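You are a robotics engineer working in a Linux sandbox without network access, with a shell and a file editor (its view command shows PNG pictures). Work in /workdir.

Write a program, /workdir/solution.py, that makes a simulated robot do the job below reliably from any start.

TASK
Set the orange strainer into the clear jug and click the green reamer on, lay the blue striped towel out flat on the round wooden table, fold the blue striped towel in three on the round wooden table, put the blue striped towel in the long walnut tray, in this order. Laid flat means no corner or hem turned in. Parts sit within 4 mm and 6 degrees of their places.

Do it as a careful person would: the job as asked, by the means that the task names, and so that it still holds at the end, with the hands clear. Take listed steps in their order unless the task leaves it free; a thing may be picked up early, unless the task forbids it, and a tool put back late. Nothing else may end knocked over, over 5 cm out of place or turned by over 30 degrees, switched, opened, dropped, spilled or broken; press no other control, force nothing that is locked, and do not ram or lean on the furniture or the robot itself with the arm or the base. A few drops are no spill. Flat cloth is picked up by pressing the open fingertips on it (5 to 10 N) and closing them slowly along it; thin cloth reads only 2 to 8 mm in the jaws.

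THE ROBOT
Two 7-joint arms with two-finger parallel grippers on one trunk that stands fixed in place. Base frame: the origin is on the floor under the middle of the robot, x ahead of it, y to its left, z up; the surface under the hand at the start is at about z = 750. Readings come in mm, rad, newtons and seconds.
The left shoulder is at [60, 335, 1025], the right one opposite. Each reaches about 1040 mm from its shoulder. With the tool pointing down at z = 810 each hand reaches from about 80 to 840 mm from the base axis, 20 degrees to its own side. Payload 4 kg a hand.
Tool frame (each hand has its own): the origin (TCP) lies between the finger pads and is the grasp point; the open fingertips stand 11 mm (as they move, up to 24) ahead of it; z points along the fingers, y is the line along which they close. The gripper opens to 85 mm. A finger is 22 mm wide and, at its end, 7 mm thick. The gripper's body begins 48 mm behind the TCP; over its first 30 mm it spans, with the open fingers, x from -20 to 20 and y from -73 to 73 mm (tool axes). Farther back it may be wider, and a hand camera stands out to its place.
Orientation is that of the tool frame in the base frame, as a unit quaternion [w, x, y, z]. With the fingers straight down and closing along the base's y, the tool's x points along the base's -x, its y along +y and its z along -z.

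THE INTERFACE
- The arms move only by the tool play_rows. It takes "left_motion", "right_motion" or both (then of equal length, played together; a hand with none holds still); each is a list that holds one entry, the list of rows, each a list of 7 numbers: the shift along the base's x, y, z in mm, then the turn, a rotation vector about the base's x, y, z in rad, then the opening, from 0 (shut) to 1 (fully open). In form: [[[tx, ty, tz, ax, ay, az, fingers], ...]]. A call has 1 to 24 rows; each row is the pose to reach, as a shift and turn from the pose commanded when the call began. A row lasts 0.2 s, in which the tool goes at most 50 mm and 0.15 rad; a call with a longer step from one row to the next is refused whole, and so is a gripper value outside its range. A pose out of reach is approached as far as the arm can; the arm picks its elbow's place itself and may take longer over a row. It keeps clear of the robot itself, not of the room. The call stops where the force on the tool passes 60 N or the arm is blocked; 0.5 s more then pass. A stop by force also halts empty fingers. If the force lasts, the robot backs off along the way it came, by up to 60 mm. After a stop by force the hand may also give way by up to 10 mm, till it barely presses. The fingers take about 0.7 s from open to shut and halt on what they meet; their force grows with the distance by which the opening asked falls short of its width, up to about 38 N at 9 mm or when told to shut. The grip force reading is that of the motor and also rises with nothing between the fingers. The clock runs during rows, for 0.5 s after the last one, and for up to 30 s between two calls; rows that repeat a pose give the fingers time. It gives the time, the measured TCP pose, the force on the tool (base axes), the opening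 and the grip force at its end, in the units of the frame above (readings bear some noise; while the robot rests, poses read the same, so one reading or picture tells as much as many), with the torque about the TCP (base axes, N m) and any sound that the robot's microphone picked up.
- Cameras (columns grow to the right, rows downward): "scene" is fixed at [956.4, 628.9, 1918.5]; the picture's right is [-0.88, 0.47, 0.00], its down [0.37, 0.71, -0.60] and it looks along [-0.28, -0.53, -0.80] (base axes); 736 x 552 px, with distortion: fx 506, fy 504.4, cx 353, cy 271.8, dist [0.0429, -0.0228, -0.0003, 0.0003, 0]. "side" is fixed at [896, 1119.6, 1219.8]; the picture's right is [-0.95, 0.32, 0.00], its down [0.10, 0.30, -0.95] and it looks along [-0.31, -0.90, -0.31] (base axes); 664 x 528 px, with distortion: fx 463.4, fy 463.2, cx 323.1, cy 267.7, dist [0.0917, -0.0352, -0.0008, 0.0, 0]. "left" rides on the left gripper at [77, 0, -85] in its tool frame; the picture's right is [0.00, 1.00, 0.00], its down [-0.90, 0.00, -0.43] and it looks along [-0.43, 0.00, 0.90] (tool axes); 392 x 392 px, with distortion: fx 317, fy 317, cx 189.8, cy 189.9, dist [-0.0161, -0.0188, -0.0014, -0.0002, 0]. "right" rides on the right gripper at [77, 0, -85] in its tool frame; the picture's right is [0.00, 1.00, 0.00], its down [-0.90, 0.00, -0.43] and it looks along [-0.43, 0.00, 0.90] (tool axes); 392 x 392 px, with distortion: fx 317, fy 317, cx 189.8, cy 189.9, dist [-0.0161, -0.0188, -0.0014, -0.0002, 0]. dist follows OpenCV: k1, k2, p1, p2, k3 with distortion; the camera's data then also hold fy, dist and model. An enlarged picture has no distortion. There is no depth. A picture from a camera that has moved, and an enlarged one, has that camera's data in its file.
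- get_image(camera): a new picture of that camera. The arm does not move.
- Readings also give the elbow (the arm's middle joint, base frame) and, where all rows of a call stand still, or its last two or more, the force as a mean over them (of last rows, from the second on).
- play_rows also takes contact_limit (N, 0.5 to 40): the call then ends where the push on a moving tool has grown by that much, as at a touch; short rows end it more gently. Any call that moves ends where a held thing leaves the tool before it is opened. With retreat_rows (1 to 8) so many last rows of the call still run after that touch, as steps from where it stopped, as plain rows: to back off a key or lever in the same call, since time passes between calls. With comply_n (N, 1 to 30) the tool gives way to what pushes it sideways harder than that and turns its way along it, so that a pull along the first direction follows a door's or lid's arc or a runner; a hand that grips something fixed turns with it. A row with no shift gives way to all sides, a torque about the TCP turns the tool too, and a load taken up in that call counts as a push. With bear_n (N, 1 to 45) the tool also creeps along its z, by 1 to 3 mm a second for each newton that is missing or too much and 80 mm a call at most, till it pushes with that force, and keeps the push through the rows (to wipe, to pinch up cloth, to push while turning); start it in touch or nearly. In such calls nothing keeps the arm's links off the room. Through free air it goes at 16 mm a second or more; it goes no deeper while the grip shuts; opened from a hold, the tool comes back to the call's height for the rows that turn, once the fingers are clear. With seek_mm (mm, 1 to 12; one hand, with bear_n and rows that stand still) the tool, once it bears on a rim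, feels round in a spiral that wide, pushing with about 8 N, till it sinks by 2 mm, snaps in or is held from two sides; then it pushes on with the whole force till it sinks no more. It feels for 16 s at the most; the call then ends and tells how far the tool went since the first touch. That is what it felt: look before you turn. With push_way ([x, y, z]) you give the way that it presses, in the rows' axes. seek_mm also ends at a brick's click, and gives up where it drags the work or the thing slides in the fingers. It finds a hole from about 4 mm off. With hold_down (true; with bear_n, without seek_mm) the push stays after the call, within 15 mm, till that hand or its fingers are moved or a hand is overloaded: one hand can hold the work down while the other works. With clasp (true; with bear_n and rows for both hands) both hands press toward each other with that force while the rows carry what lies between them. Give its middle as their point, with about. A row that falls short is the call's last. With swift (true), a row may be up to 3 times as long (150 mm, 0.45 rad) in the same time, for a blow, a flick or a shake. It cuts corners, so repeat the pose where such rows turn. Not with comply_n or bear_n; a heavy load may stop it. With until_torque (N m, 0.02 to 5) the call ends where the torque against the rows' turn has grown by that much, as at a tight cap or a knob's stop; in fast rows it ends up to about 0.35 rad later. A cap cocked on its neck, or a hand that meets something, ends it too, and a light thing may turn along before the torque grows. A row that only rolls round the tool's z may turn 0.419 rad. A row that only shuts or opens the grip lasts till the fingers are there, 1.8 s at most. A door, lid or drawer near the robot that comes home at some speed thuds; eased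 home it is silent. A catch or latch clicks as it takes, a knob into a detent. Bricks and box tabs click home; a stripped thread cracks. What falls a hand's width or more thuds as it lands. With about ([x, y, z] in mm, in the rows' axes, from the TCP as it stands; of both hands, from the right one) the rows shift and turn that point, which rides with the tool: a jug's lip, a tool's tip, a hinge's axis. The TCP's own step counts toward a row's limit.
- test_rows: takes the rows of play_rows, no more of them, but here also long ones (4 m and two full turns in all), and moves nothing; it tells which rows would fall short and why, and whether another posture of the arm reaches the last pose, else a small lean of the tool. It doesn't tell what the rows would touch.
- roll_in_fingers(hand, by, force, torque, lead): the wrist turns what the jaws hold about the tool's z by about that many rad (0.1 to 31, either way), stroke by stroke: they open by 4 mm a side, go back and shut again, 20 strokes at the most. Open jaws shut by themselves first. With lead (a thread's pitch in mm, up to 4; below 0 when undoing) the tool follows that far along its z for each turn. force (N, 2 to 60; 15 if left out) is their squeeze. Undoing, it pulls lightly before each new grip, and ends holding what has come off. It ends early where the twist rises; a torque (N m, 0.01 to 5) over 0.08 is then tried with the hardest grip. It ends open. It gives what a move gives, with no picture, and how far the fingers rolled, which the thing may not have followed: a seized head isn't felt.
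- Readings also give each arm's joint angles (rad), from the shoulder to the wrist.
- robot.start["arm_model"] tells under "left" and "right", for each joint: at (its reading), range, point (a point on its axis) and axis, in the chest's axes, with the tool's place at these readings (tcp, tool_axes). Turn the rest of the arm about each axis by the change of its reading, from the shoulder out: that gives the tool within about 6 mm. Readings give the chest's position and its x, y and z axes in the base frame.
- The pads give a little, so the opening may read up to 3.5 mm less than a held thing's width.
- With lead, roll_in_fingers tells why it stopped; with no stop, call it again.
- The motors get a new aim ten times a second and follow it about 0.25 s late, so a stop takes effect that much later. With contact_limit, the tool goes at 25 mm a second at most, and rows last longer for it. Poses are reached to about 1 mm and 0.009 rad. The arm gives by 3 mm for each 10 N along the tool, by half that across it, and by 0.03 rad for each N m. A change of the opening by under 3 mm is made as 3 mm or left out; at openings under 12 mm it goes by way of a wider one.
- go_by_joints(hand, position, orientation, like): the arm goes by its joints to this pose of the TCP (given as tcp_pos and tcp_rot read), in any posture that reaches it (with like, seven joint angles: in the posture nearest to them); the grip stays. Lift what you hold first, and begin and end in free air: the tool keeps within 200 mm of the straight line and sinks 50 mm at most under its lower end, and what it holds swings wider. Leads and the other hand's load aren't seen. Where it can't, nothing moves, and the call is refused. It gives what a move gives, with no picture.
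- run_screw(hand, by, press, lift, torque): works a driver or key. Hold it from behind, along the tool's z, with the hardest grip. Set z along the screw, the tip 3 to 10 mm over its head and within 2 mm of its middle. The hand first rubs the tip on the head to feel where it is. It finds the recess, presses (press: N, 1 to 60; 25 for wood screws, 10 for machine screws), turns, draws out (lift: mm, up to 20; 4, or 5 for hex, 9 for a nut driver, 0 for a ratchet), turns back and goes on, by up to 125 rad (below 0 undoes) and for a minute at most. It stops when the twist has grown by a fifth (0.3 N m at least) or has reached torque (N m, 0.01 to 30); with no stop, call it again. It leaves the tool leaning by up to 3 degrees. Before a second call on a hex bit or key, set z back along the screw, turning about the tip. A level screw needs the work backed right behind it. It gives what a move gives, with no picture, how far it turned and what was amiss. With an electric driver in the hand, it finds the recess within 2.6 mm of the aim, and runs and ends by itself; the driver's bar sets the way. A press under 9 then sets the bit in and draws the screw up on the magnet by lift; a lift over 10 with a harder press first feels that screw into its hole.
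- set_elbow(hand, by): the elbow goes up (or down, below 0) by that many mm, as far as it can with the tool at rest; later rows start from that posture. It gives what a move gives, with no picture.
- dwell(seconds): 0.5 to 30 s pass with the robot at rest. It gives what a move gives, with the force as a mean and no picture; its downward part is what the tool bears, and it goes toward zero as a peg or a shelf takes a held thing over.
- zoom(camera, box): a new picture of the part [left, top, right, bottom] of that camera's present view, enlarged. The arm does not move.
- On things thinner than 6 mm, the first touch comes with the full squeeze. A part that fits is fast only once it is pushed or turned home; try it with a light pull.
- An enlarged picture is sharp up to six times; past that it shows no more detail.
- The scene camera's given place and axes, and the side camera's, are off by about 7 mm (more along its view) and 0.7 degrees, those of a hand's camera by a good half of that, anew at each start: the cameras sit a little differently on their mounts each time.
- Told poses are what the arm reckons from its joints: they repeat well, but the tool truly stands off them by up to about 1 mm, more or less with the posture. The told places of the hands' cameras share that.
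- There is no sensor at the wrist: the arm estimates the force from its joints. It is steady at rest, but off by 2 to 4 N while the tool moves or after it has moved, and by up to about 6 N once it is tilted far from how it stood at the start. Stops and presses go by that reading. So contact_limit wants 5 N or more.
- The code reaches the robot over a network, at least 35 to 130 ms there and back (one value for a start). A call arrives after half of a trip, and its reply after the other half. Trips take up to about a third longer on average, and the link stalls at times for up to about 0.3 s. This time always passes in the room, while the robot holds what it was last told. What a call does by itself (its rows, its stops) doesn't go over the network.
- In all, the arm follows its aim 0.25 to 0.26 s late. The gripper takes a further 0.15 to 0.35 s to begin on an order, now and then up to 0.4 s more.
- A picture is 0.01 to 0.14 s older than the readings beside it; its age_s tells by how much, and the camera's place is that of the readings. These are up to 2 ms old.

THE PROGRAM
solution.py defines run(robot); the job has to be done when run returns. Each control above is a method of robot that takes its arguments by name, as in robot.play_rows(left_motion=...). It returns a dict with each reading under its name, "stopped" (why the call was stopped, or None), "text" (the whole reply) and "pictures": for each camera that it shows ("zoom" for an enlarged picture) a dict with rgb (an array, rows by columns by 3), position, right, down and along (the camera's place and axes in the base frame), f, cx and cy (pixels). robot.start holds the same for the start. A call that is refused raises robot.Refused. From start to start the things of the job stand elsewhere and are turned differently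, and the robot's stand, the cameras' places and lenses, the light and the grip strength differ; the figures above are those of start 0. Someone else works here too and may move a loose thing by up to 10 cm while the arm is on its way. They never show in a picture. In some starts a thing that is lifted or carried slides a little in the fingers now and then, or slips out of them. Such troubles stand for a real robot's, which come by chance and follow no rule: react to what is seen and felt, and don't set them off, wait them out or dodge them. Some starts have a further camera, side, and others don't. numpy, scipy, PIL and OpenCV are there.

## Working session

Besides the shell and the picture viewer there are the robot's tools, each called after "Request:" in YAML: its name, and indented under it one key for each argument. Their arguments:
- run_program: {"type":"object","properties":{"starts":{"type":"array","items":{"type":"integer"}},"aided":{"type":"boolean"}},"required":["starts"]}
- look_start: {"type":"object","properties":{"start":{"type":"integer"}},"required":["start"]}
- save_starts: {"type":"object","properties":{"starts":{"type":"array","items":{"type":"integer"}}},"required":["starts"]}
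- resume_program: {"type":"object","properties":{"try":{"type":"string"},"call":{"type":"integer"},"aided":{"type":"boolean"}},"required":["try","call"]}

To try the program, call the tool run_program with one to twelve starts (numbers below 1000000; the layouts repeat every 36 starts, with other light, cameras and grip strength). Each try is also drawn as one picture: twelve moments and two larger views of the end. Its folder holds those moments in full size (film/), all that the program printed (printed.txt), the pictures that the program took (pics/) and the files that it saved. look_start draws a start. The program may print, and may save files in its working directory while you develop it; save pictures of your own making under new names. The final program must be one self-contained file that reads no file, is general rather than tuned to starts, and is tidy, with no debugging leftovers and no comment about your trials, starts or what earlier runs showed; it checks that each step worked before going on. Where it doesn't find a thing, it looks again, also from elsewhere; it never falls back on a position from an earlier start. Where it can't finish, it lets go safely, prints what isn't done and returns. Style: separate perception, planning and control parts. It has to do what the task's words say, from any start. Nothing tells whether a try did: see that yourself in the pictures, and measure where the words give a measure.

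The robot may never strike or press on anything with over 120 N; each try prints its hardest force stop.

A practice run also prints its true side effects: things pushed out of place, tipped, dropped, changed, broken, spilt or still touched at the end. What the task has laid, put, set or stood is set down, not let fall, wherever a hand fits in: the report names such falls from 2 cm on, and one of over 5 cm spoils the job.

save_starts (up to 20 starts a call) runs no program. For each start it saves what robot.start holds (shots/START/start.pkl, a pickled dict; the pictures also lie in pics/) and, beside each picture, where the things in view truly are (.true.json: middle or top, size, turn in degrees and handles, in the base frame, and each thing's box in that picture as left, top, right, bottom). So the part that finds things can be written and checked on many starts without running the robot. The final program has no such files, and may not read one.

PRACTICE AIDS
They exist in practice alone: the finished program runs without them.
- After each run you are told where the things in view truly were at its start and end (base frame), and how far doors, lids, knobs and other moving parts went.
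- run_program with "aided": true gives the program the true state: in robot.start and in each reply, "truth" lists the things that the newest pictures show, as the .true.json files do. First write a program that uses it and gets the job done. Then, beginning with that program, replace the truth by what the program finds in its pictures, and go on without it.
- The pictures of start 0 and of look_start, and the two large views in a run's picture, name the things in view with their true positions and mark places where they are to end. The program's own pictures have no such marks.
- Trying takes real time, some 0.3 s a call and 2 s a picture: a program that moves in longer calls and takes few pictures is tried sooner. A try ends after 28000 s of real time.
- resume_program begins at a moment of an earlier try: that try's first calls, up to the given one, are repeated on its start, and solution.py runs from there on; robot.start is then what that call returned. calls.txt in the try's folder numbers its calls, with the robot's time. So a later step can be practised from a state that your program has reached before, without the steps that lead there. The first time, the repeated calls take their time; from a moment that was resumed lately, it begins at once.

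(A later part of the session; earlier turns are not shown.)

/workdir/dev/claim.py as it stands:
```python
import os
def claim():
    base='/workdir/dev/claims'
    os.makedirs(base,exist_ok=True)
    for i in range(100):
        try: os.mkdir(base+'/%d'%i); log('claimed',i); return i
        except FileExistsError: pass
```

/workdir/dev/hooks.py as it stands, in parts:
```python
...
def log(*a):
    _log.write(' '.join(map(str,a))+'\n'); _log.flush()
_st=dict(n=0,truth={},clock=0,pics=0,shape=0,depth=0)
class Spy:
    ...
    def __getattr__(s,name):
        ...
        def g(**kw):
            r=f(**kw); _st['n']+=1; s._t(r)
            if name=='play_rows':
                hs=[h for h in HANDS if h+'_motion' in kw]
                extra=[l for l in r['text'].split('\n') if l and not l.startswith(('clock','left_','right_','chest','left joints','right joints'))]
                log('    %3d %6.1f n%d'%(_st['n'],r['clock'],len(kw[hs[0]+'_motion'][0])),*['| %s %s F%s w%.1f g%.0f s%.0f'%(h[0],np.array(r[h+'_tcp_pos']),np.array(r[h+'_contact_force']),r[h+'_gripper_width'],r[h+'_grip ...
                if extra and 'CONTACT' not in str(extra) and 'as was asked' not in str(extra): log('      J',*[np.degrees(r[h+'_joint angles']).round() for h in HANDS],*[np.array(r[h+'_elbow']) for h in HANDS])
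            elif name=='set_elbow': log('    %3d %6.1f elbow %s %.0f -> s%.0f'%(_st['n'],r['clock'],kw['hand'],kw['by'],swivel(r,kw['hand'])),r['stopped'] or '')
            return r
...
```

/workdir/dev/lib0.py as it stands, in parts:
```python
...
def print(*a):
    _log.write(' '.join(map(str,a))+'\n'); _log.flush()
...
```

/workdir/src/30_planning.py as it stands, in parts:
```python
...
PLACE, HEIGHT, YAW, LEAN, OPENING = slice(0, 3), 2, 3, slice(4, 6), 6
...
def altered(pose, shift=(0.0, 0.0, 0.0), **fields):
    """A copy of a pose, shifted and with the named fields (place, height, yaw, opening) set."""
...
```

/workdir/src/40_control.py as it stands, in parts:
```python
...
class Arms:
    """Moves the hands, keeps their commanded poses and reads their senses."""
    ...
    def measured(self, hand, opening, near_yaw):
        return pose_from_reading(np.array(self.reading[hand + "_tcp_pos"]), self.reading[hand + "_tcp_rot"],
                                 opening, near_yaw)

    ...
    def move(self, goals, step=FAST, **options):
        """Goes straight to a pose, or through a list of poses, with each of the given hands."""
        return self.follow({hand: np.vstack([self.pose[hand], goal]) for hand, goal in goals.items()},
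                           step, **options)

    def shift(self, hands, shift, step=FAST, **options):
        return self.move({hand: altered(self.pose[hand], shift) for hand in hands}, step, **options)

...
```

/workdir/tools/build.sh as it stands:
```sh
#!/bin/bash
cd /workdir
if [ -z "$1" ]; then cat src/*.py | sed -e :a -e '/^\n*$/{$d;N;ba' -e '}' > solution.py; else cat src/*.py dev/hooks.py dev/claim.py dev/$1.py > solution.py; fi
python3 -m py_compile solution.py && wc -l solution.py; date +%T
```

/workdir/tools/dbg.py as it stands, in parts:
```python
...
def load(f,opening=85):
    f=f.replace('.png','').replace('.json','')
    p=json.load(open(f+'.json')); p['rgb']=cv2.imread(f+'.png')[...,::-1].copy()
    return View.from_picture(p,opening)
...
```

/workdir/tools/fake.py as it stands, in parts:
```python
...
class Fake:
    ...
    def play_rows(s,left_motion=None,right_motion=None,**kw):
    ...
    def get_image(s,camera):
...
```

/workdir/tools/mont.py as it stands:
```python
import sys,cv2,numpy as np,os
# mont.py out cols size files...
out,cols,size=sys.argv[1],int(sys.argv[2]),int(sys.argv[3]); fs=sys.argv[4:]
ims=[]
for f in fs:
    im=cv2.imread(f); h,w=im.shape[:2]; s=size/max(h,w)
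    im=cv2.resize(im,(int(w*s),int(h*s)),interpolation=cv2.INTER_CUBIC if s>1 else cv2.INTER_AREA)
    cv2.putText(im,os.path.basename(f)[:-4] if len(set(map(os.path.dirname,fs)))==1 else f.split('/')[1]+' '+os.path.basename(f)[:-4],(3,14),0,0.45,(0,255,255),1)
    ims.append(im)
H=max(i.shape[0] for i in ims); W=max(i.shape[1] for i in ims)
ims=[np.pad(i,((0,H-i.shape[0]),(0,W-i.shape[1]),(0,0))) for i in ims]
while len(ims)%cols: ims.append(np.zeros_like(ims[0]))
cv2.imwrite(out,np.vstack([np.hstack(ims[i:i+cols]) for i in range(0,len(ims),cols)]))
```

```bash
cd /workdir && ls runs/036_start13 runs/036_start13/pics | head -60; sed -n 1,110p runs/036_start13/log.txt | cut -c1-220
```

```text
runs/036_start13:
calls.txt
film
film.png
log.txt
pics
printed.txt
solution.py

runs/036_start13/pics:
000_left.json
000_left.png
000_right.json
000_right.png
000_scene.json
000_scene.png
000_side.json
000_side.png
004_right.json
004_right.png
007_right.json
007_right.png
009_right.json
009_right.png
012_right.json
012_right.png
016_right.json
016_right.png
018_right.json
018_right.png
021_right.json
021_right.png
030_right.json
030_right.png
041_right.json
041_right.png
044_right.json
044_right.png
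046_right.json
046_right.png
056_right.json
056_right.png
070_right.json
070_right.png
072_right.json
072_right.png
077_right.json
077_right.png
079_right.json
079_right.png
084_right.json
084_right.png
086_right.json
086_right.png
091_right.json
091_right.png
093_right.json
093_right.png
098_right.json
098_right.png
      1    5.1 n20 | l [ 402.5  286.  1067.7] F[0.  0.3 1.2] w85.3 g0 s10 | r [ 471.4  -95.8 1145.5] F[ 0.7 -2.   0.9] w85.3 g0 s-16
      2    9.8 n20 | l [ 386.9  425.  1029. ] F[ 1.1 -0.9  1.2] w85.3 g0 s4 | r [ 554.3   38.  1258.8] F[ 0.9 -0.3  2. ] w85.3 g0 s-13
      4   12.5 n9 | r [ 567.5 -244.3 1260.4] F[ 0.6 -1.3  1.5] w85.3 g0 s-4
      6   15.9 n9 | r [ 568.4 -531.7 1259.3] F[ 0.7 -0.5  1.6] w85.3 g0 s-2
table [ 881.6 -232.8] [('press tray', array([-176.1,  274.5]), np.float64(-0.75)), ('walnut tray', array([-107. , -279.2]), np.float64(0.0))]
>> calibrate call 7 t16
      8   22.8 n17 | r [675.7  55.8 943.8] F[ 0.5 -0.6  0.9] w85.3 g0 s3
     10   26.9 n14 | r [690.   32.4 945.7] F[-0.7 -1.9  1.5] w85.3 g0 s-14
     11   30.3 n14 | r [702.8   9.5 944. ] F[ 1.2 -1.4 -0.2] w85.3 g0 s-34
     13   34.3 n14 | r [676.8  25.  944.3] F[ 0.9 -1.5  2.6] w85.3 g0 s-11
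   mount [-1.1 -0.2  0.6 -0.  -0.1 -0. ] 0.42 3  j0.60 j0.58 j0.57 s0.63 s0.63 s0.63 r0.78 r0.79 r0.80
   parts j [665.1   8.8 754. ] e[-0.9 -0.2  0. ] s [751.8   6.5 754. ] e[ 0.8 -2.5  0. ] r [706.4  95.5 754. ] e[0.4 1.5 0. ] |  j0.58 s0.63 r0.80 s0.05
>> take call 14 t34
>> locate call 14 t34
     15   37.4 n6 | r [723.6  -8.1 850.6] F[ 0.2 -0.9  1.5] w85.3 g0 s-10
   parts s [752.7   8.3 754. ] e[ 1.7 -0.7  0. ] |  j0.30 s0.70 r0.69 s0.07
     17   39.7 n5 | r [753.1   7.9 867. ] F[ 1.4 -0.3  1.6] w85.3 g0 s-16
     18   41.3 n5 | r [753.    7.9 816.9] F[-0.1 -1.2  2.7] w85.3 g0 s-15
     19   45.5 n18 | r [752.9   8.1 781.5] F[-0.6  0.5  1.9] w85.3 g0 s-15
     20   47.4 n1 | r [753.    8.3 781.9] F[-0.5  0.5  2.1] w62.9 g30 s-15
     21   49.0 n5 | r [753.    8.  866.6] F[0.9 0.3 0.3] w62.9 g30 s-14
>> set_on_base call 21 t49
>> locate call 21 t49
     22   51.2 n7 | r [614.3 -20.4 895.4] F[1.8 0.9 1.3] w62.9 g29 s-12
   parts j [668.2  10.3 754. ] e[2.2 1.3 0. ] |  j0.55 r0.10
     24   53.4 n5 | r [668.   10.4 856.3] F[ 0.5 -1.4  0.7] w62.9 g30 s-13
     25   56.4 n15 | r [669.4   9.8 837.9] F[ 0.5 -2.   2.1] w62.9 g30 s-13 stopped in row 12 (right hand): CONTACT
     26   58.5 n6 | r [668.4  10.7 831.5] F[ 0.  -1.5  3.2] w62.9 g29 s-13 stopped in row 6 (right hand): CONTACT
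     27   59.7 n3 | r [668.2  10.4 831.4] F[-0.7 -0.5  7.3] w62.9 g30 s-12
>> release call 27 t60
     28   60.5 n1 | r [668.2  10.4 831.4] F[0.1 0.  4.6] w62.9 g30 s-12
     29   61.7 n1 | r [667.4   9.7 828.7] F[ 1.2 -1.4  1.8] w74.8 g0 s-12
     30   63.3 n5 | r [667.   10.1 883.8] F[ 0.4 -0.5  1.3] w74.8 g0 s-13
>> sits_true call 30 t63
>> locate call 30 t63
     31   65.3 n5 | r [639.1  -6.6 900.4] F[ 0.7 -0.6  3. ] w84.8 g0 s-16
   parts j [669.1   9.1 754. ] e[2.1 0.1 0. ] s [669.1   9.1 804. ] e[2.1 0.1 0. ] r [707.3  96.3 754. ] e[1.3 2.3 0. ] |  j0.28 s0.42 r0.83 s0.70 r0.48
     33   68.3 n7 | r [608.3 -25.  897.4] F[ 0.8 -1.8  2.3] w84.8 g0 s13
== sits_true -> True
>> take call 34 t68
>> locate call 34 t68
     35   71.5 n8 | r [678.3  77.7 868.5] F[-1.4 -0.5  2.3] w84.8 g0 s-15
   parts r [706.5  94.7 754. ] e[0.5 0.7 0. ] |  s0.69 j0.25 s0.03 r0.83 s0.01
     37   75.8 n11 | r [705.7  94.3 878.1] F[ 0.6 -1.7  0.9] w54.3 g0 s-36
     38   77.5 n5 | r [705.3  94.7 819.3] F[-0.6 -1.9  3.1] w54.3 g0 s-35
     39   81.8 n18 | r [705.8  94.9 784.3] F[ 1.5 -1.7  2.4] w54.3 g0 s-35
     40   83.7 n1 | r [705.8  94.9 784.4] F[ 1.5 -1.9  2.5] w33.2 g30 s-35
     41   86.1 n5 | r [706.  95. 879.] F[0.8 0.7 0.5] w33.2 g30 s-35
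>> set_on_base call 41 t86
>> locate call 41 t86
     42   89.5 n12 | r [617.5 -19.9 911.3] F[ 0.9 -1.2  1.7] w33.2 g30 s-16
   parts j [670.2   9.4 754. ] e[3.2 0.4 0. ] s [670.2   9.4 804. ] e[3.2 0.4 0. ] |  j0.25 s0.40 s0.71
     44   92.0 n5 | r [669.3   9.2 875.6] F[ 0.6 -1.   1.5] w33.2 g30 s-19
     45   96.0 n17 | r [669.8   9.8 849. ] F[ 1.  -0.8  4.3] w33.2 g30 s-18 stopped in row 17 (right hand): CONTACT
     46   97.6 n5 | r [670.7   9.6 849.3] F[-1.3 -1.   3.6] w33.2 g30 s-18 stopped in row 5 (right hand): CONTACT
     47   99.3 n5 | r [670.    9.8 848.1] F[ 2.  -0.9  4. ] w33.2 g29 s-18 stopped in row 5 (right hand): CONTACT
     48  100.8 n4 | r [670.3   9.3 848.1] F[-0.8 -0.8  3.8] w33.2 g30 s-18 stopped in row 4 (right hand): CONTACT
>> push_home call 48 t101
     49  104.3 n14 | r [671.   10.1 847.6] F[-3.3 -3.1 17.1] w33.2 g30 s-18
>> release call 49 t104
     50  105.1 n1 | r [670.8   9.9 847.6] F[ 0.  -0.8  9.5] w33.2 g30 s-18
     51  106.8 n1 | r [670.6   9.9 847.6] F[ 0.3 -0.6  1.2] w47.2 g0 s-18
     52  109.2 n5 | r [670.2   9.3 894.4] F[0.6 0.1 1.2] w45.6 g0 s-18
>> sits_true call 52 t109
>> locate call 52 t109
     53  110.7 n4 | r [641.3  -6.4 929.8] F[ 1.4 -1.4  1.8] w85.3 g0 s-18
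   parts j [671.5   8.6 754. ] e[ 1.5 -0.4  0. ] s [671.5   8.6 804. ] e[ 2.5 -0.4  0. ] r [669.9  10.6 816. ] e[-0.1  1.6 -1. ] |  j0.25 j0.25 s0.49 r0.98 s0.69 r0.75
     55  113.9 n7 | r [609.3 -23.9 924.9] F[ 1.1 -1.7  3. ] w85.3 g0 s13
== sits_true -> False
FAILED the reamer is not clicked on
>> put_back call 56 t114
     57  114.9 n1 | r [609.4 -24.1 925.3] F[ 1.5 -2.2  3.3] w85.3 g0 s13
     58  115.7 n1 | r [609.3 -24.1 925.2] F[ 1.5 -2.2  3.2] w85.3 g0 s13
>> sits_true call 58 t116
>> locate call 58 t116
     59  118.5 n7 | r [640.5  -5.5 928.6] F[ 1.  -2.2  3.3] w85.3 g0 s-21
   parts j [671.7   8.6 754. ] e[ 1.7 -0.4  0. ] s [671.7   8.6 804. ] e[ 2.7 -0.4  0. ] r [670.   10.5 816. ] e[ 0.   1.5 -1. ] |  r0.66 j0.22 j0.22 s0.49 r0.98 s0.69 r0.76
     61  121.6 n7 | r [609.8 -23.4 926.5] F[-0.1 -1.7  2.4] w85.3 g0 s15
== sits_true -> False
FAILED the reamer is not clicked on
>> put_back call 62 t122
     63  122.6 n1 | r [609.2 -23.1 925.5] F[ 0.8 -1.7  1.9] w85.3 g0 s15
     64  123.4 n1 | r [609.2 -23.1 925.6] F[ 0.8 -1.8  2. ] w85.3 g0 s15
>> sits_true call 64 t123
>> locate call 64 t123
     65  126.3 n7 | r [640.7  -5.5 929.8] F[ 1.6 -1.1  2.4] w85.3 g0 s-24
   parts j [671.8   8.6 754. ] e[ 1.8 -0.4  0. ] s [671.8   8.6 804. ] e[ 2.8 -0.4  0. ] r [670.2  10.6 816. ] e[ 0.2  1.6 -1. ] |  r0.67 j0.23 j0.23 s0.49 r0.98 s0.69 r0.76
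     67  129.7 n7 | r [609.7 -23.3 925.7] F[ 1.1 -0.9  3.6] w85.3 g0 s18
== sits_true -> False
FAILED the reamer is not clicked on
>> put_back call 68 t130
     69  130.7 n1 | r [609.6 -23.4 924.8] F[ 1.1 -0.8  3.5] w85.3 g0 s18
     70  131.5 n1 | r [609.5 -23.4 925.9] F[ 0.5 -1.1  1.4] w85.3 g0 s18
>> sits_true call 70 t132
>> locate call 70 t132
     71  134.7 n7 | r [641.2  -5.4 929.4] F[ 0.1 -0.9  3.2] w85.3 g0 s-28
   parts j [671.9   8.2 754. ] e[ 1.9 -0.8  0. ] s [671.9   8.2 804. ] e[ 2.9 -0.8  0. ] r [670.3  10.3 816. ] e[ 0.3  1.3 -1. ] |  r0.66 j0.22 j0.22 s0.49 r0.98 s0.69 r0.76
     73  138.5 n7 | r [609.2 -23.5 926.6] F[ 1.  -1.1  2.2] w85.3 g0 s24
== sits_true -> False
FAILED the reamer is not clicked on
>> put_back call 74 t138
     75  139.5 n1 | r [609.2 -24.  925.9] F[ 0.7 -1.2  2.4] w85.3 g0 s24
     76  140.3 n1 | r [609.2 -24.  926. ] F[ 0.8 -1.2  2.3] w85.3 g0 s24
>> sits_true call 76 t140
>> locate call 76 t140
     77  143.8 n7 | r [641.2  -6.3 928.9] F[ 0.5 -1.   1.4] w85.3 g0 s-30
   parts j [670.6   8.7 754. ] e[ 0.6 -0.3  0. ] s [670.6   8.7 804. ] e[ 1.6 -0.3  0. ] r [670.6  10.  816. ] e[ 0.6  1.  -1. ] |  r0.66 j0.23 j0.22 s0.49 r0.98 s0.69 r0.76
     79  147.5 n7 | r [609.7 -24.5 925.8] F[ 0.8 -1.6  3. ] w85.3 g0 s24
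== sits_true -> False
FAILED the reamer is not clicked on
```

```bash
cd /workdir && python3 -c "
import json
for t in json.load(open('shots/0/pics/000_scene.true.json'))['things']: print(t)
"; cat runs/036_start13/printed.txt | head -30
```

```text
{'name': 'press jug', 'centre': [566.0, -41.0, 784.0], 'size': [60.0, 58.0, 60.0], 'yaw': -90.0, 'tilt': 0, 'foot_top_z': [754.0, 814.0], 'box': [356, 282, 379, 312]}
{'name': 'press strainer', 'centre': [651.0, -41.0, 767.0], 'size': [63.0, 63.0, 26.0], 'yaw': -90.0, 'tilt': 0, 'foot_top_z': [754.0, 780.0], 'box': [327, 301, 351, 324]}
{'name': 'reamer', 'centre': [606.0, 44.0, 776.0], 'size': [34.0, 34.0, 44.0], 'yaw': -90.0, 'tilt': 0, 'foot_top_z': [754.0, 798.0], 'box': [363, 323, 375, 339]}
{'name': 'blue striped towel', 'centre': [536.0, -268.0, 770.0], 'corners': [[658.0, -308.0, 760.0], [638.0, -177.0, 751.0], [426.0, -225.0, 756.0], [435.0, -333.0, 753.0]], 'top_z': 817.0, 'own_corners': [[426.0, -225.0, 756.0], [435.0, -333.0, 753.0], [564.0, -295.0, 780.0], [633.0, -205.0, 751.0]], 'lies_open': 0.24, 'box': [297, 217, 379, 279]}
{'name': 'round wooden table', 'top': [783.0, -281.0, 750.0], 'size': [960.0, 960.0], 'yaw': -90.0}
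{'name': 'long walnut tray inside', 'top': [671.0, -556.0, 755.0], 'size': [210.0, 360.0], 'yaw': -90.0}
{'name': 'press tray', 'centre': [606.0, -1.0, 756.0], 'size': [180.0, 180.0, 12.0], 'yaw': -90.0, 'tilt': 0, 'foot_top_z': [750.0, 762.0], 'box': [317, 284, 406, 360]}
Trying anew: the reamer is not clicked on
Trying anew: the reamer is not clicked on
Trying anew: the reamer is not clicked on
Trying anew: the reamer is not clicked on
Trying anew: the reamer is not clicked on
Trying anew: the reamer is not clicked on
Trying anew: the reamer is not clicked on
Trying anew: the reamer is not clicked on
Traceback (most recent call last):
  File "solution.py", line 1599, in run
    PressWork(w).assemble()
    ~~~~~~~~~~~~~~~~~~~~~^^
  File "solution.py", line 1243, in assemble
    raise StepFailed("the press could not be assembled")
<run_path>.StepFailed: the press could not be assembled
```

```bash
cd /workdir && for d in runs/036_*; do echo == $d; grep -B5 -A7 '>> push_home' $d/log.txt | head -14 | cut -c1-200; done
```

```text
== runs/036_start0
     48   94.2 n4 | r [566.4 -40.5 875. ] F[ 0.5 -0.2  0.3] w33.6 g38 s5
     49   98.2 n17 | r [566.6 -40.2 847.9] F[-0.3  0.1  0.7] w33.6 g38 s5 stopped in row 17 (right hand): CONTACT
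     50   99.6 n4 | r [566.8 -40.1 847.7] F[-0.5 -0.8  0.2] w33.6 g38 s5 stopped in row 4 (right hand): CONTACT
     51  101.0 n4 | r [567.2 -39.9 847.9] F[-0.1 -0.5  0.5] w33.6 g37 s5 stopped in row 4 (right hand): CONTACT
     52  102.5 n4 | r [567.1 -40.2 847.9] F[ 0.2 -0.5  0.6] w33.6 g38 s5 stopped in row 4 (right hand): CONTACT
>> push_home call 52 t102
     53  105.6 n13 | r [567.3 -39.3 846. ] F[-1.8 -2.  16.8] w33.6 g38 s5 heard: snap
      J [-13.   6.   4. 103.  -1.  70.  17.] [34. 47.  8. 73. -7. 60.  5.] [ 104.2  346.  1443.1] [ 319.  -163.  1311.1]
>> release call 53 t106
     54  106.4 n1 | r [567.3 -39.2 846.1] F[ 0.2 -0.6  9.1] w33.6 g38 s5
     55  108.4 n1 | r [566.9 -39.5 846.2] F[ 1.   0.4 -0.5] w46.4 g0 s5
     56  109.9 n5 | r [566.2 -40.  895.1] F[ 0.5  0.7 -2.1] w46.4 g0 s5
>> sits_true call 56 t110
== runs/036_start1
     48  104.7 n4 | r [516.8  60.5 875.1] F[0.  1.2 0.7] w34.1 g37 s-10
     49  108.6 n17 | r [516.9  60.7 848.2] F[0.7 0.3 3.4] w34.1 g38 s-10 stopped in row 16 (right hand): CONTACT
     50  109.9 n4 | r [517.1  60.7 848.2] F[0.7 0.7 2.8] w34.1 g38 s-10 stopped in row 4 (right hand): CONTACT
     51  111.4 n4 | r [517.2  60.8 848.2] F[ 0.1 -0.5  2.6] w34.1 g38 s-10 stopped in row 4 (right hand): CONTACT
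     52  112.8 n4 | r [517.2  60.4 848.2] F[ 0.6 -0.6  3.1] w34.1 g38 s-10 stopped in row 4 (right hand): CONTACT
>> push_home call 52 t113
     53  116.2 n14 | r [518.1  61.5 846.7] F[-1.5 -2.4 19. ] w34.1 g38 s-10 heard: snap
      J [-36.   7. -22. 103.   3.  71.  14.] [ 35.  50. -11.  67.  10.  63.  -6.] [  96.   362.9 1442.9] [ 327.1 -148.9 1295.1]
>> release call 53 t116
     54  117.1 n1 | r [518.   61.4 846.8] F[1.9 0.6 9.9] w34.1 g38 s-10
     55  118.9 n1 | r [517.8  61.3 846.6] F[2.1 1.4 1.9] w46.3 g0 s-10
     56  120.6 n5 | r [517.   60.2 896.6] F[ 0.5 -0.1  1.1] w46.3 g0 s-10
>> sits_true call 56 t121
== runs/036_start12
     49  109.6 n4 | r [ 615.8 -140.8  875.5] F[ 1.9 -1.3 -0.3] w33.6 g24 s8
     50  113.7 n17 | r [ 616.4 -141.   847.8] F[ 1.6 -1.1  0.3] w33.6 g25 s8 stopped in row 17 (right hand): CONTACT
     51  115.1 n4 | r [ 615.1 -141.2  848. ] F[ 1.6 -0.4  0. ] w33.6 g25 s8 stopped in row 4 (right hand): CONTACT
     52  116.5 n4 | r [ 615.7 -140.9  847.8] F[ 1.5 -0.6 -0.1] w33.6 g25 s8 stopped in row 4 (right hand): CONTACT
     53  117.9 n4 | r [ 615.8 -140.9  847.8] F[ 1.5 -0.5 -0.1] w33.6 g24 s8 stopped in row 4 (right hand): CONTACT
>> push_home call 53 t118
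     54  121.1 n13 | r [ 616.3 -140.7  846.7] F[-1.4 -0.9 15.2] w33.6 g25 s8 heard: snap
      J [  1.   6.  19. 103.  -2.  70.  19.] [ 25.  48.  12.  72. -10.  61.   7.] [ 109.   335.  1443.1] [ 345.8 -205.1 1306.9]
>> release call 54 t121
     55  121.8 n1 | r [ 616.3 -140.7  846.7] F[ 0.7 -0.1  9.1] w33.6 g25 s8
     56  123.6 n1 | r [ 616.3 -140.7  846.6] F[ 1.6 -0.2 -1.3] w46.5 g0 s8 heard: pop
      J [  1.   6.  19. 103.  -2.  70.  19.] [ 25.  48.  12.  72. -10.  61.   7.] [ 109.   335.  1443.1] [ 345.8 -205.1 1306.9]
     57  125.2 n5 | r [ 614.7 -141.6  894.8] F[ 2.9 -0.6 -1.7] w46.5 g0 s8
== runs/036_start13
     44   92.0 n5 | r [669.3   9.2 875.6] F[ 0.6 -1.   1.5] w33.2 g30 s-19
     45   96.0 n17 | r [669.8   9.8 849. ] F[ 1.  -0.8  4.3] w33.2 g30 s-18 stopped in row 17 (right hand): CONTACT
     46   97.6 n5 | r [670.7   9.6 849.3] F[-1.3 -1.   3.6] w33.2 g30 s-18 stopped in row 5 (right hand): CONTACT
     47   99.3 n5 | r [670.    9.8 848.1] F[ 2.  -0.9  4. ] w33.2 g29 s-18 stopped in row 5 (right hand): CONTACT
     48  100.8 n4 | r [670.3   9.3 848.1] F[-0.8 -0.8  3.8] w33.2 g30 s-18 stopped in row 4 (right hand): CONTACT
>> push_home call 48 t101
     49  104.3 n14 | r [671.   10.1 847.6] F[-3.3 -3.1 17.1] w33.2 g30 s-18
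>> release call 49 t104
     50  105.1 n1 | r [670.8   9.9 847.6] F[ 0.  -0.8  9.5] w33.2 g30 s-18
     51  106.8 n1 | r [670.6   9.9 847.6] F[ 0.3 -0.6  1.2] w47.2 g0 s-18
     52  109.2 n5 | r [670.2   9.3 894.4] F[0.6 0.1 1.2] w45.6 g0 s-18
>> sits_true call 52 t109
>> locate call 52 t109
== runs/036_start24
== runs/036_start29
== runs/036_start4
     42   91.5 n5 | r [665.6   9.6 875.1] F[ 1.9  1.2 -0.3] w33.1 g42 s-12
     43   95.4 n17 | r [665.1   9.4 849.1] F[1.9 1.1 0.5] w33.1 g42 s-12 stopped in row 17 (right hand): CONTACT
     44   97.0 n5 | r [665.5   9.6 849.1] F[1.3 1.3 0.1] w33.1 g42 s-12 stopped in row 5 (right hand): CONTACT
     45   98.7 n5 | r [665.4   9.5 849.1] F[1.3 2.1 0.5] w33.1 g42 s-12 stopped in row 5 (right hand): CONTACT
     46  100.3 n5 | r [665.5   9.9 849. ] F[1.8 2.5 0.3] w33.1 g42 s-12 stopped in row 5 (right hand): CONTACT
>> push_home call 46 t100
     47  103.9 n15 | r [667.   10.6 848.3] F[-1.2  1.5 15.6] w33.1 g42 s-12
>> release call 47 t104
     48  104.7 n1 | r [666.8  10.6 848.5] F[1.7 2.9 9.3] w33.1 g42 s-12
     49  106.3 n1 | r [666.3  10.2 849.1] F[2.  3.  0.1] w46.1 g0 s-12
     50  107.9 n5 | r [664.4   8.7 894.6] F[ 3.1  0.9 -1. ] w46.1 g0 s-12
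>> sits_true call 50 t108
>> locate call 50 t108
== runs/036_start7
    102  213.1 n4 | r [568.4  13.4 874.4] F[1.  0.2 0.4] w34.0 g43 s4
    103  217.1 n17 | r [569.2  14.1 848.4] F[0.2 0.8 0.9] w34.0 g43 s4 stopped in row 17 (right hand): CONTACT
    104  218.6 n4 | r [569.1  14.  848.3] F[0.6 1.2 0.7] w34.0 g43 s4 stopped in row 4 (right hand): CONTACT
    105  220.0 n4 | r [569.4  14.5 848.4] F[0.2 0.4 0.5] w34.0 g43 s4 stopped in row 4 (right hand): CONTACT
    106  221.3 n4 | r [568.7  14.2 848.4] F[0.  0.6 1.2] w34.0 g43 s4 stopped in row 4 (right hand): CONTACT
>> push_home call 106 t221
    107  224.7 n14 | r [570.2  15.1 847.2] F[-2.7 -1.4 18.7] w34.0 g43 s4 heard: snap
      J [ -9.   6.   9. 104.  -1.  70.  18.] [37. 52.  6. 63. -5. 66.  4.] [ 100.9  342.  1443. ] [ 326.9 -137.1 1286. ]
>> release call 107 t225
    108  225.4 n1 | r [570.2  14.9 847.3] F[-0.2  0.9  9.7] w34.0 g43 s4
    109  227.0 n1 | r [570.   15.1 846.7] F[0.4 1.1 0.4] w46.2 g0 s4 heard: pop
      J [ -9.   6.   9. 104.  -1.  70.  18.] [37. 51.  6. 63. -5. 65.  4.] [ 100.9  342.  1443. ] [ 327.1 -137.8 1287. ]
    110  228.6 n5 | r [569.   13.2 895.5] F[0.8 0.3 1. ] w46.2 g0 s4
```

```bash
cd /workdir && ls runs/036_start13/pics | tail -3; python3 tools/mont.py view/m.png 4 392 runs/036_start13/pics/0{18,21,30,41,44,46,56,70}_right.png; head -c 1500 runs/036_start13/calls.txt
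```

```text
119_right.png
121_right.json
121_right.png
1 5.1 s play_rows
2 9.8 s play_rows
3 9.9 s get_image
4 12.5 s play_rows
5 12.6 s get_image
6 15.9 s play_rows
7 16.0 s get_image
8 22.8 s play_rows
9 22.9 s get_image
10 26.9 s play_rows
11 30.3 s play_rows
12 30.5 s get_image
13 34.3 s play_rows
14 34.4 s get_image
15 37.4 s play_rows
16 37.5 s get_image
17 39.7 s play_rows
18 41.3 s play_rows
19 45.5 s play_rows
20 47.4 s play_rows
21 49.0 s play_rows
22 51.2 s play_rows
23 51.4 s get_image
24 53.4 s play_rows
25 56.4 s play_rows
26 58.5 s play_rows
27 59.7 s play_rows
28 60.5 s play_rows
29 61.7 s play_rows
30 63.3 s play_rows
31 65.3 s play_rows
32 65.5 s get_image
33 68.3 s play_rows
34 68.5 s get_image
35 71.5 s play_rows
36 71.6 s get_image
37 75.8 s play_rows
38 77.5 s play_rows
39 81.8 s play_rows
40 83.7 s play_rows
41 86.1 s play_rows
42 89.5 s play_rows
43 89.7 s get_image
44 92.0 s play_rows
45 96.0 s play_rows
46 97.6 s play_rows
47 99.3 s play_rows
48 100.8 s play_rows
49 104.3 s play_rows
50 105.1 s play_rows
51 106.8 s play_rows
52 109.2 s play_rows
53 110.7 s play_rows
54 110.9 s get_image
55 113.9 s play_rows
56 114.1 s get_image
57 114.9 s play_rows
58 115.7 s play_rows
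59 118.5 s play_rows
60 118.7 s get_image
61 121.6 s play_rows
62 121.8 s get_image
63 122.6 s play_rows
64 123.4 s play_rows
65 126.3 s play_rows
66 126.5 s get_image
67 129.7 s play_rows
68 129.8 s get_image
69 130.7 s play_rows
70 131.5 s play_rows
71 134.7 s play_rows
72 134.8 s get_image
73 138.5 s play_rows
74 138.7 s get_image
75 13
```

View /workdir/view/m.png

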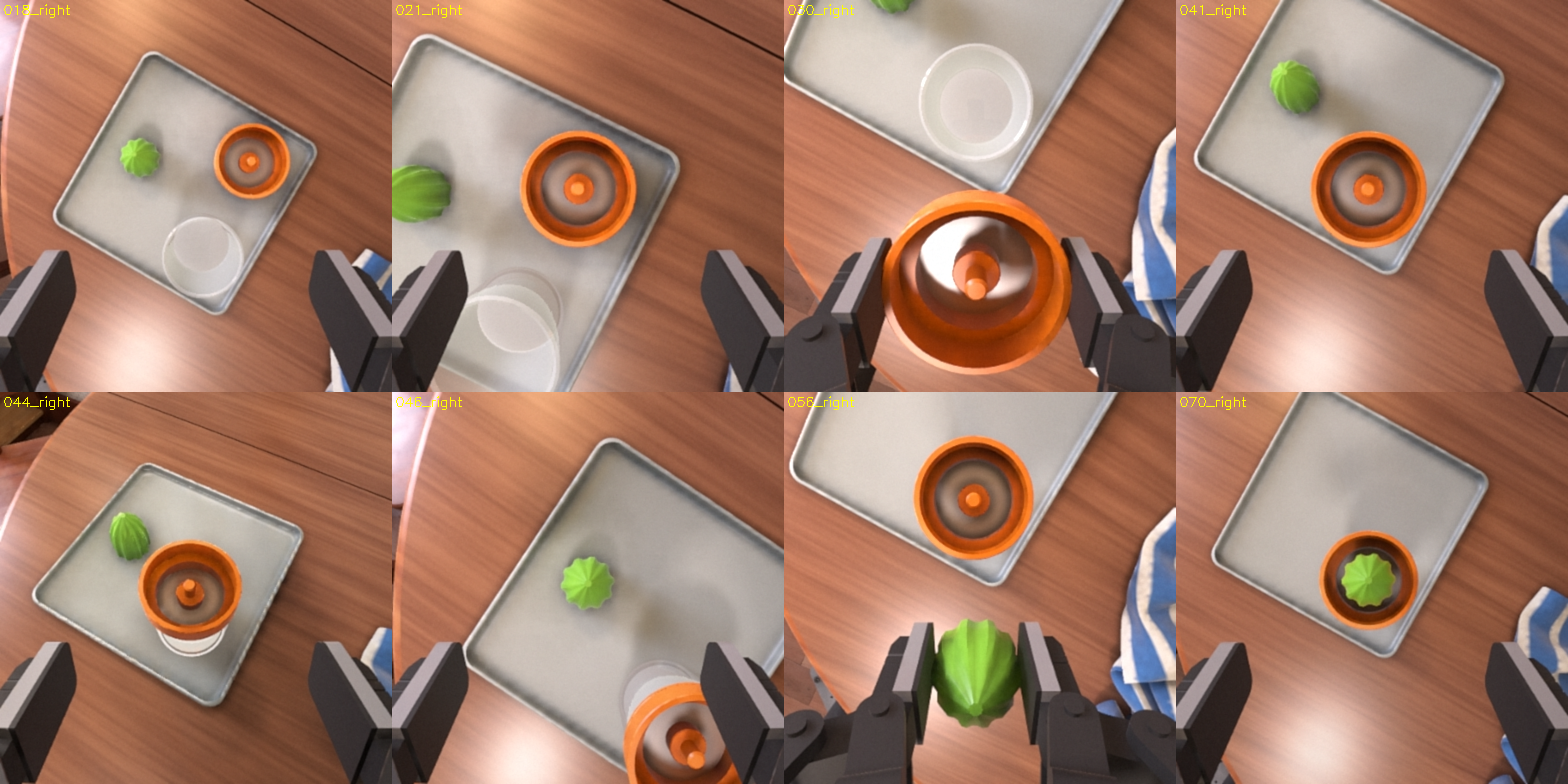

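```bash
cd /workdir && grep -v '^    ' runs/036_start29/log.txt | cut -c1-200 | head -50; ls runs/036_start29/pics | grep png | tr '\n' ' '; for d in runs/036_*; do grep -A1 mount $d/log.txt | cut -c1-200; done
```

```text
table [ 737.2 -224.8] [('press tray', array([-185.4,  276.9]), np.float64(-0.75)), ('walnut tray', array([-112.1, -276.2]), np.float64(0.0))]
>> calibrate call 7 t16
   mount [ 1.6 -3.9  0.8 -0.1  0.1 -0. ] 0.33 3  j0.44 j0.50 j0.40 s0.63 s0.55 s0.55 r0.72 r0.77 r0.73
   parts j [517.7   9.4 754. ] e[1.7 0.4 0. ] s [599.2  10.4 754. ] e[-1.8  1.4  0. ] r [555.9  92.4 754. ] e[-0.1 -1.6  0. ] |  j0.42 s0.54 r0.73 s0.02
>> take call 15 t37
>> locate call 15 t37
   parts s [601.3   8.2 754. ] e[ 0.3 -0.8  0. ] r [559.3  88.2 754. ] e[ 3.3 -5.8  0. ] |  j0.26 s0.48 r0.78 s0.04
>> set_on_base call 22 t55
>> locate call 22 t55
   parts j [514.8   6.3 754. ] e[-1.2 -2.7  0. ] |  j0.47 r0.29
>> locate call 30 t70
   parts j [514.    7.1 754. ] e[-2.  -1.9  0. ] |  j0.48 r0.19
>> locate call 38 t82
   parts j [513.3   4.7 754. ] e[-1.7 -2.3  0. ] |  j0.42 r0.17
!! set_on_base: StepFailed('the strainer does not go into its place')
FAILED the strainer does not go into its place
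>> put_back call 46 t94
>> release call 51 t106
>> take call 56 t113
>> locate call 56 t113
   parts s [599.9  21.8 754. ] e[ 0.9 -0.2  0. ] r [561.1  90.3 754. ] e[ 3.1 -4.7  0. ] |  j0.26 s0.47 r0.77 s0.01
>> set_on_base call 64 t134
>> locate call 64 t134
   parts j [514.    2.4 754. ] e[-2.  -2.6  0. ] |  j0.46 r0.12
>> release call 71 t150
>> sits_true call 74 t153
>> locate call 74 t153
   parts s [513.8   9.6 754. ] e[ -1.2   6.6 -50. ] r [555.8  90.6 754. ] e[-2.2 -4.4  0. ] |  j0.27 s0.56 r0.81 s0.47
   parts s [516.4   5.2 754. ] e[  1.4   2.2 -50. ] r [555.7  88.8 754. ] e[-2.3 -6.2  0. ] |  j0.25 s0.45 r0.78 s0.33
== sits_true -> False
FAILED the strainer does not sit in the jug
>> put_back call 78 t158
>> take call 80 t161
>> locate call 80 t161
   parts s [514.6   7.1 754. ] e[ -0.4   4.1 -50. ] r [555.5  88.3 754. ] e[-2.5 -6.7  0. ] |  j0.25 s0.48 r0.77 s0.32
!! take: StepFailed('the hand missed the strainer')
FAILED the hand missed the strainer
>> put_back call 86 t174
>> take call 88 t179
>> locate call 88 t179
   parts s [512.7   7.9 754. ] e[ -0.3   3.9 -50. ] r [555.4  89.1 754. ] e[-2.6 -5.9  0. ] |  j0.24 s0.47 r0.78 s0.33
!! take: StepFailed('the hand missed the strainer')
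FAILED the hand missed the strainer
>> put_back call 95 t197
>> take call 97 t202
>> locate call 97 t202
   parts s [516.4  10.4 754. ] e[  1.4   4.4 -50. ] r [555.8  89.3 754. ] e[-2.2 -5.7  0. ] |  j0.24 s0.47 r0.81 s0.36
!! take: StepFailed('the hand missed the strainer')
FAILED the hand missed the strainer
>> put_back call 103 t218
000_left.png 000_right.png 000_scene.png 000_side.png 004_right.png 007_right.png 009_right.png 012_right.png 016_right.png 020_right.png 022_right.png 032_right.png 042_right.png 052_right.png 075_right.png 086_right.png 097_right.png 100_right.png 104_right.png 114_right.png 125_right.png 134_right.png 144_right.png 153_right.png    mount [ 0.3 -0.2  0.2  0.  -0.  -0. ] 0.37 3  j0.66 j0.64 j0.64 s0.73 s0.69 s0.70 r0.90 r0.91 r0.90
   parts j [563.5 -42.1 754. ] e[-2.5 -1.1  0. ] s [649.9 -43.4 754. ] e[-1.1 -2.4  0. ] r [604.   43.2 754. ] e[-2.  -0.8  0. ] |  j0.64 s0.71 r0.90 s0.00
   mount [ 2.   1.   0.1 -0.1  0.1  0. ] 0.17 3  j0.66 j0.67 j0.66 s0.69 s0.64 s0.65 r0.83 r0.82 r0.81
   parts j [515.9  59.7 754. ] e[-0.1  0.7  0. ] s [601.5  58.1 754. ] e[ 0.5 -0.9  0. ] r [556.1 144.5 754. ] e[0.1 0.5 0. ] |  j0.67 s0.65 r0.81 s0.03
   mount [-1.4  4.4  1.  -0.2  0.1 -0. ] 0.33 3  j0.48 j0.50 j0.54 s0.61 s0.53 s0.65 r0.82 r0.79 r0.81
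   parts j [ 618.  -141.4  754. ] e[ 2.  -0.4  0. ] s [ 702. -142.  754.] e[ 1. -1.  0.] r [657.1 -57.5 754. ] e[ 1.1 -1.5  0. ] |  j0.54 s0.65 r0.81 s0.04
   mount [-1.1 -0.2  0.6 -0.  -0.1 -0. ] 0.42 3  j0.60 j0.58 j0.57 s0.63 s0.63 s0.63 r0.78 r0.79 r0.80
   parts j [665.1   8.8 754. ] e[-0.9 -0.2  0. ] s [751.8   6.5 754. ] e[ 0.8 -2.5  0. ] r [706.4  95.5 754. ] e[0.4 1.5 0. ] |  j0.58 s0.63 r0.80 s0.05
   mount [-3.2  1.6  0.2 -0.1 -0.1  0. ] 0.17 2  j0.53 j0.58 j0.53 s0.54 s0.59 s0.58 r0.57 r0.64 r0.64
   parts j [666.   59.2 754. ] e[0.  0.2 0. ] s [751.8  55.5 754. ] e[ 0.8 -3.5  0. ] |  j0.54 s0.58 r0.64 s0.02
   mount [ 1.6 -3.9  0.8 -0.1  0.1 -0. ] 0.33 3  j0.44 j0.50 j0.40 s0.63 s0.55 s0.55 r0.72 r0.77 r0.73
   parts j [517.7   9.4 754. ] e[1.7 0.4 0. ] s [599.2  10.4 754. ] e[-1.8  1.4  0. ] r [555.9  92.4 754. ] e[-0.1 -1.6  0. ] |  j0.42 s0.54 r0.73 s0.02
   mount [ 0.9 -4.   0.1  0.1  0.   0. ] 0.13 3  j0.63 j0.56 j0.55 s0.66 s0.66 s0.66 r0.84 r0.84 r0.84
   parts j [667.3  10.5 754. ] e[1.3 1.5 0. ] s [750.8   9.5 754. ] e[-0.2  0.5  0. ] r [705.5  93.9 754. ] e[-0.5 -0.1  0. ] |  j0.55 s0.66 r0.84 s0.00
   mount [-2.5  4.8  0.1 -0.3  0.1  0. ] 0.22 3  j0.55 j0.59 j0.59 s0.70 s0.69 s0.69 r0.85 r0.86 r0.85
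   parts j [564.6  10.3 754. ] e[-1.4  1.3  0. ] s [651.3   8.5 754. ] e[ 0.3 -0.5  0. ] r [605.7  96.3 754. ] e[-0.3  2.3  0. ] |  j0.60 s0.69 r0.85 s0.02
```

```bash
cd /workdir && python3 tools/mont.py view/m.png 4 392 runs/036_start29/pics/{020,022,032,097,100}_right.png $(ls runs/036_start24/pics/*_right.png | sed -n '7,9p')
```

```text
(no output)
```

View /workdir/view/m.png

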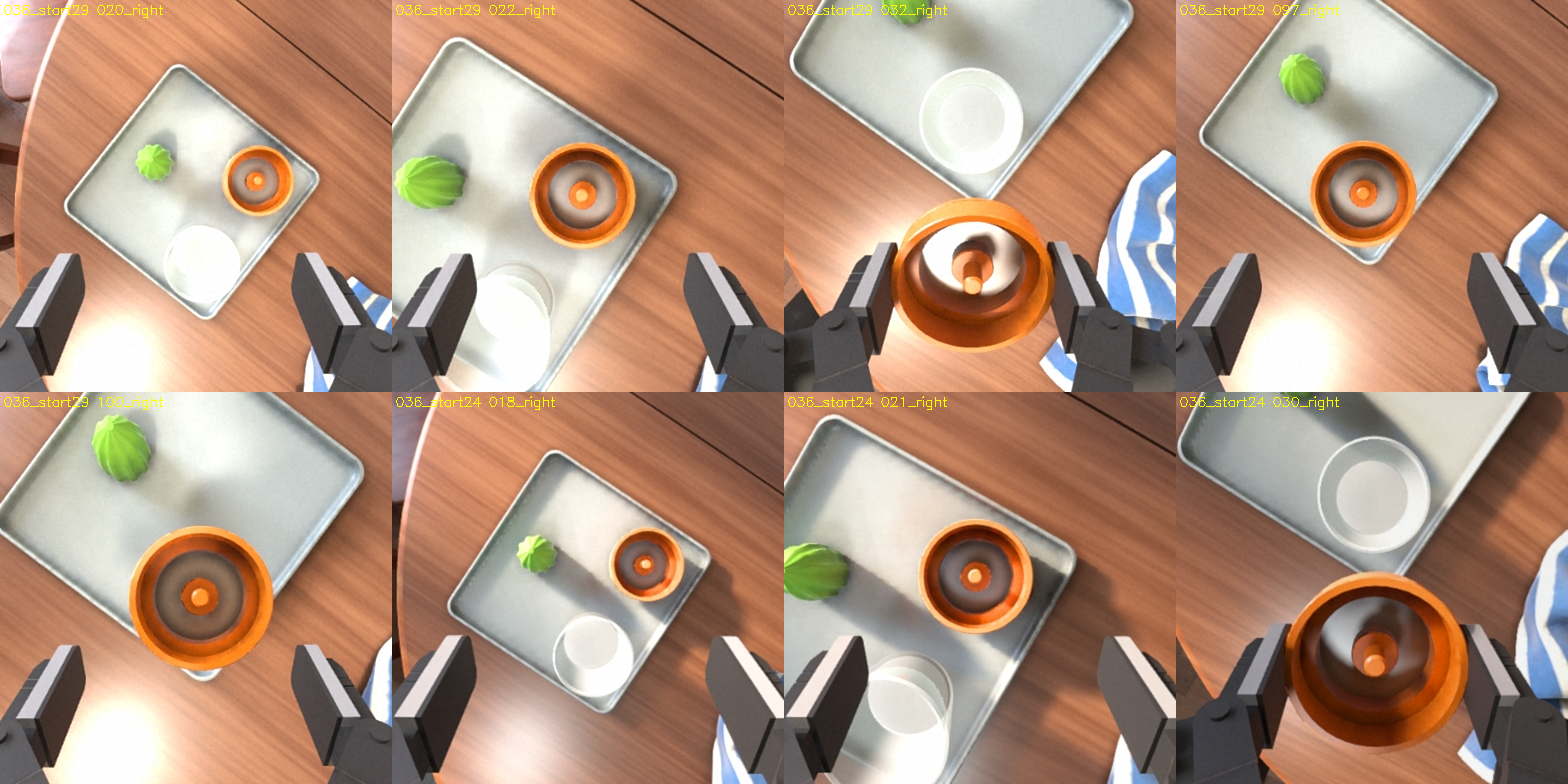

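```bash
cd /workdir && cat > dev/p2.py <<'EOF'
def run(robot):
    robot=Spy(robot); A=Arms(robot); A.pose['right'][OPENING]=0
    def truth(n):
        robot.get_image(camera='scene'); return np.array(_st['truth'][n]['centre']),_st['truth'][n]['tilt']
    for off,seek in (((2.5,0),4),((0,-2.5),4),((2.5,2.5),5),((-4,0),6),((0,0),4),((1.2,0),4)):
        j,_=truth('press jug'); s,_=truth('press strainer'); p=A.pose['right']
        log('jug',j,'strainer',s,'off',off)
        d=j-s+[*off,0]; d[2]=814+13+3-s[2]
        A.move({'right':[altered(p,(d[0],d[1],0)),altered(p,d)]},8)
        r=robot.play_rows(right_motion=[[[0,0,0,0,0,0,0]]*6],bear_n=10,seek_mm=seek,push_way=[0,0,-1])
        log('stopped',r['stopped']); A.reading=r; A.pose['right']=A.measured('right',0,A.pose['right'][YAW])
        log('after',truth('press jug'),truth('press strainer'))
        A.shift(['right'],(0,0,28),8)
EOF
sed -i "s/\[:160\] for e in extra/[:260] for e in extra/; s/e.split(';')\[0\].replace/(e.split(';')[0] if 'as was asked' in e else e).replace/" dev/hooks.py; tools/build.sh p2
```

```text
1608 solution.py
17:35:24
```

Request:
resume_program:
  try: "036_start13"
  call: 32
  aided: true

```text
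start 13: the program ran to its end; ended at 205 s after 42 calls; force stops 0; side effects: none; picture: runs/037_start13/film.png
truly, at the start (base frame, mm): press jug middle [666.0, 9.0, 784.0], turned -90.0 degrees; press strainer middle [751.0, 9.0, 767.0], turned -90.0 degrees; reamer middle [706.0, 94.0, 776.0], turned -90.0 degrees; blue striped towel middle [636.0, -218.0, 770.0], its own corners [[526.0, -175.0, 756.0], [535.0, -283.0, 753.0], [664.0, -245.0, 780.0], [733.0, -155.0, 751.0]], 24% lying open; round wooden table top [883.0, -231.0, 750.0], turned -90.0 degrees; long walnut tray inside top [771.0, -506.0, 755.0], turned -90.0 degrees
truly, at the end (base frame, mm): press jug middle [691.0, 13.0, 784.0], turned -89.0 degrees; press strainer middle [692.0, 14.0, 817.0], turned -94.0 degrees; reamer middle [711.0, 85.0, 776.0], turned -91.0 degrees; blue striped towel middle [636.0, -218.0, 770.0], its own corners [[526.0, -175.0, 756.0], [535.0, -283.0, 753.0], [664.0, -245.0, 780.0], [733.0, -155.0, 751.0]], 24% lying open; round wooden table top [883.0, -231.0, 750.0], turned -90.0 degrees; long walnut tray inside top [771.0, -506.0, 755.0], turned -90.0 degrees; press tray middle [710.0, 40.0, 756.0], turned -91.0 degrees
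```

```bash
cd /workdir && cat runs/037_start13/log.txt | grep -v '  J ' | cut -c1-420; sed -n 28,36p runs/036_start13/calls.txt
```

```text
jug [667.   9. 784.] strainer [667.   9. 817.] off (2.5, 0)
      3   67.5 n3 | r [640.9  -6.4 913.3] F[ 1.2 -1.4  1.6] w0.0 g20 s-17
      4   88.1 n6 | r [641.7  -5.8 855.5] F[ 1.1 -0.4  7.6] w0.0 g20 s-14 the right tool went since the first touch: [-0.1, 0.3, -1.5]
stopped None
after (array([673.,  12., 786.]), 5) (array([670.,  11., 820.]), 8)
      7   89.9 n4 | r [640.9  -7.  877.5] F[ 0.8 -0.2  1. ] w0.0 g20 s-15
jug [675.  15. 784.] strainer [675.  15. 817.] off (0, -2.5)
     10   91.4 n3 | r [641.4  -9.2 890.5] F[ 0.1 -0.1  1.3] w0.0 g20 s-15
     11  110.8 n6 | r [641.9  -8.5 849.9] F[-0.2 -2.1 10.3] w0.0 g20 s-13 the right tool went since the first touch: [0.0, -0.2, -1.8]
stopped None
after (array([681.,  17., 786.]), 5) (array([678.,  16., 820.]), 8)
     14  112.6 n4 | r [640.5  -9.9 872.4] F[ 0.9 -0.1  1. ] w0.0 g21 s-15
jug [683.  19. 784.] strainer [684.  20. 817.] off (2.5, 2.5)
     17  114.1 n3 | r [641.7  -7.8 885.1] F[ 1.6 -1.8  1.2] w0.0 g20 s-15
     18  133.5 n6 | r [645.  -11.5 805.1] F[ 0.1 -1.3  2.2] w0.0 g20 s-13 the right tool went since the first touch: [2.5, -4.0, -42.5]
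stopped None
after (array([689.,  23., 784.]), 0) (array([689.,  23., 817.]), 0)
     21  135.2 n4 | r [645.2 -11.7 832.9] F[ 0.7 -1.3  1.2] w0.0 g20 s-14
jug [689.  23. 784.] strainer [689.  23. 817.] off (-4, 0)
     24  136.9 n3 | r [641.2 -11.3 845.7] F[ 0.4 -0.2  1.3] w0.0 g20 s-14
     25  157.9 n6 | r [648.9 -12.3 781. ] F[0.4 0.2 7.1] w0.0 g20 s-11 the right tool went since the first touch: [7.2, -1.4, 0.0]
stopped None
after (array([696.,  22., 784.]), 0) (array([697.,  22., 817.]), 0)
     28  159.7 n4 | r [646.2 -14.8 802.2] F[0.3 0.2 2.3] w0.0 g20 s-12
jug [693.  20. 784.] strainer [694.  20. 817.] off (0, 0)
     31  161.4 n3 | r [645.3 -14.5 815.9] F[ 1.1 -0.8  1.8] w0.0 g20 s-12
     32  180.6 n6 | r [646.7 -15.2 781.2] F[ 3.5 -0.3  9.9] w0.0 g21 s-9 the right tool went since the first touch: [1.0, -1.1, 0.0]
stopped None
after (array([694.,  20., 784.]), 0) (array([695.,  20., 817.]), 0)
     35  182.3 n4 | r [643.4 -17.5 802.7] F[-0.6 -1.4  1.8] w0.0 g20 s-11
jug [690.  17. 784.] strainer [691.  17. 817.] off (1.2, 0)
     38  184.0 n3 | r [643.6 -17.3 815.2] F[ 0.  -0.8  0.8] w0.0 g20 s-11
     39  203.2 n6 | r [646.5 -19.4 781. ] F[ 2.9 -1.9  9.7] w0.0 g20 s-9 the right tool went since the first touch: [2.4, -2.2, 0.0]
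stopped None
after (array([694.,  14., 784.]), 0) (array([695.,  14., 817.]), 0)
     42  205.0 n4 | r [641.9 -19.9 802.7] F[ 0.1 -1.9  1.2] w0.0 g20 s-10
28 60.5 s play_rows
29 61.7 s play_rows
30 63.3 s play_rows
31 65.3 s play_rows
32 65.5 s get_image
33 68.3 s play_rows
34 68.5 s get_image
35 71.5 s play_rows
36 71.6 s get_image
```

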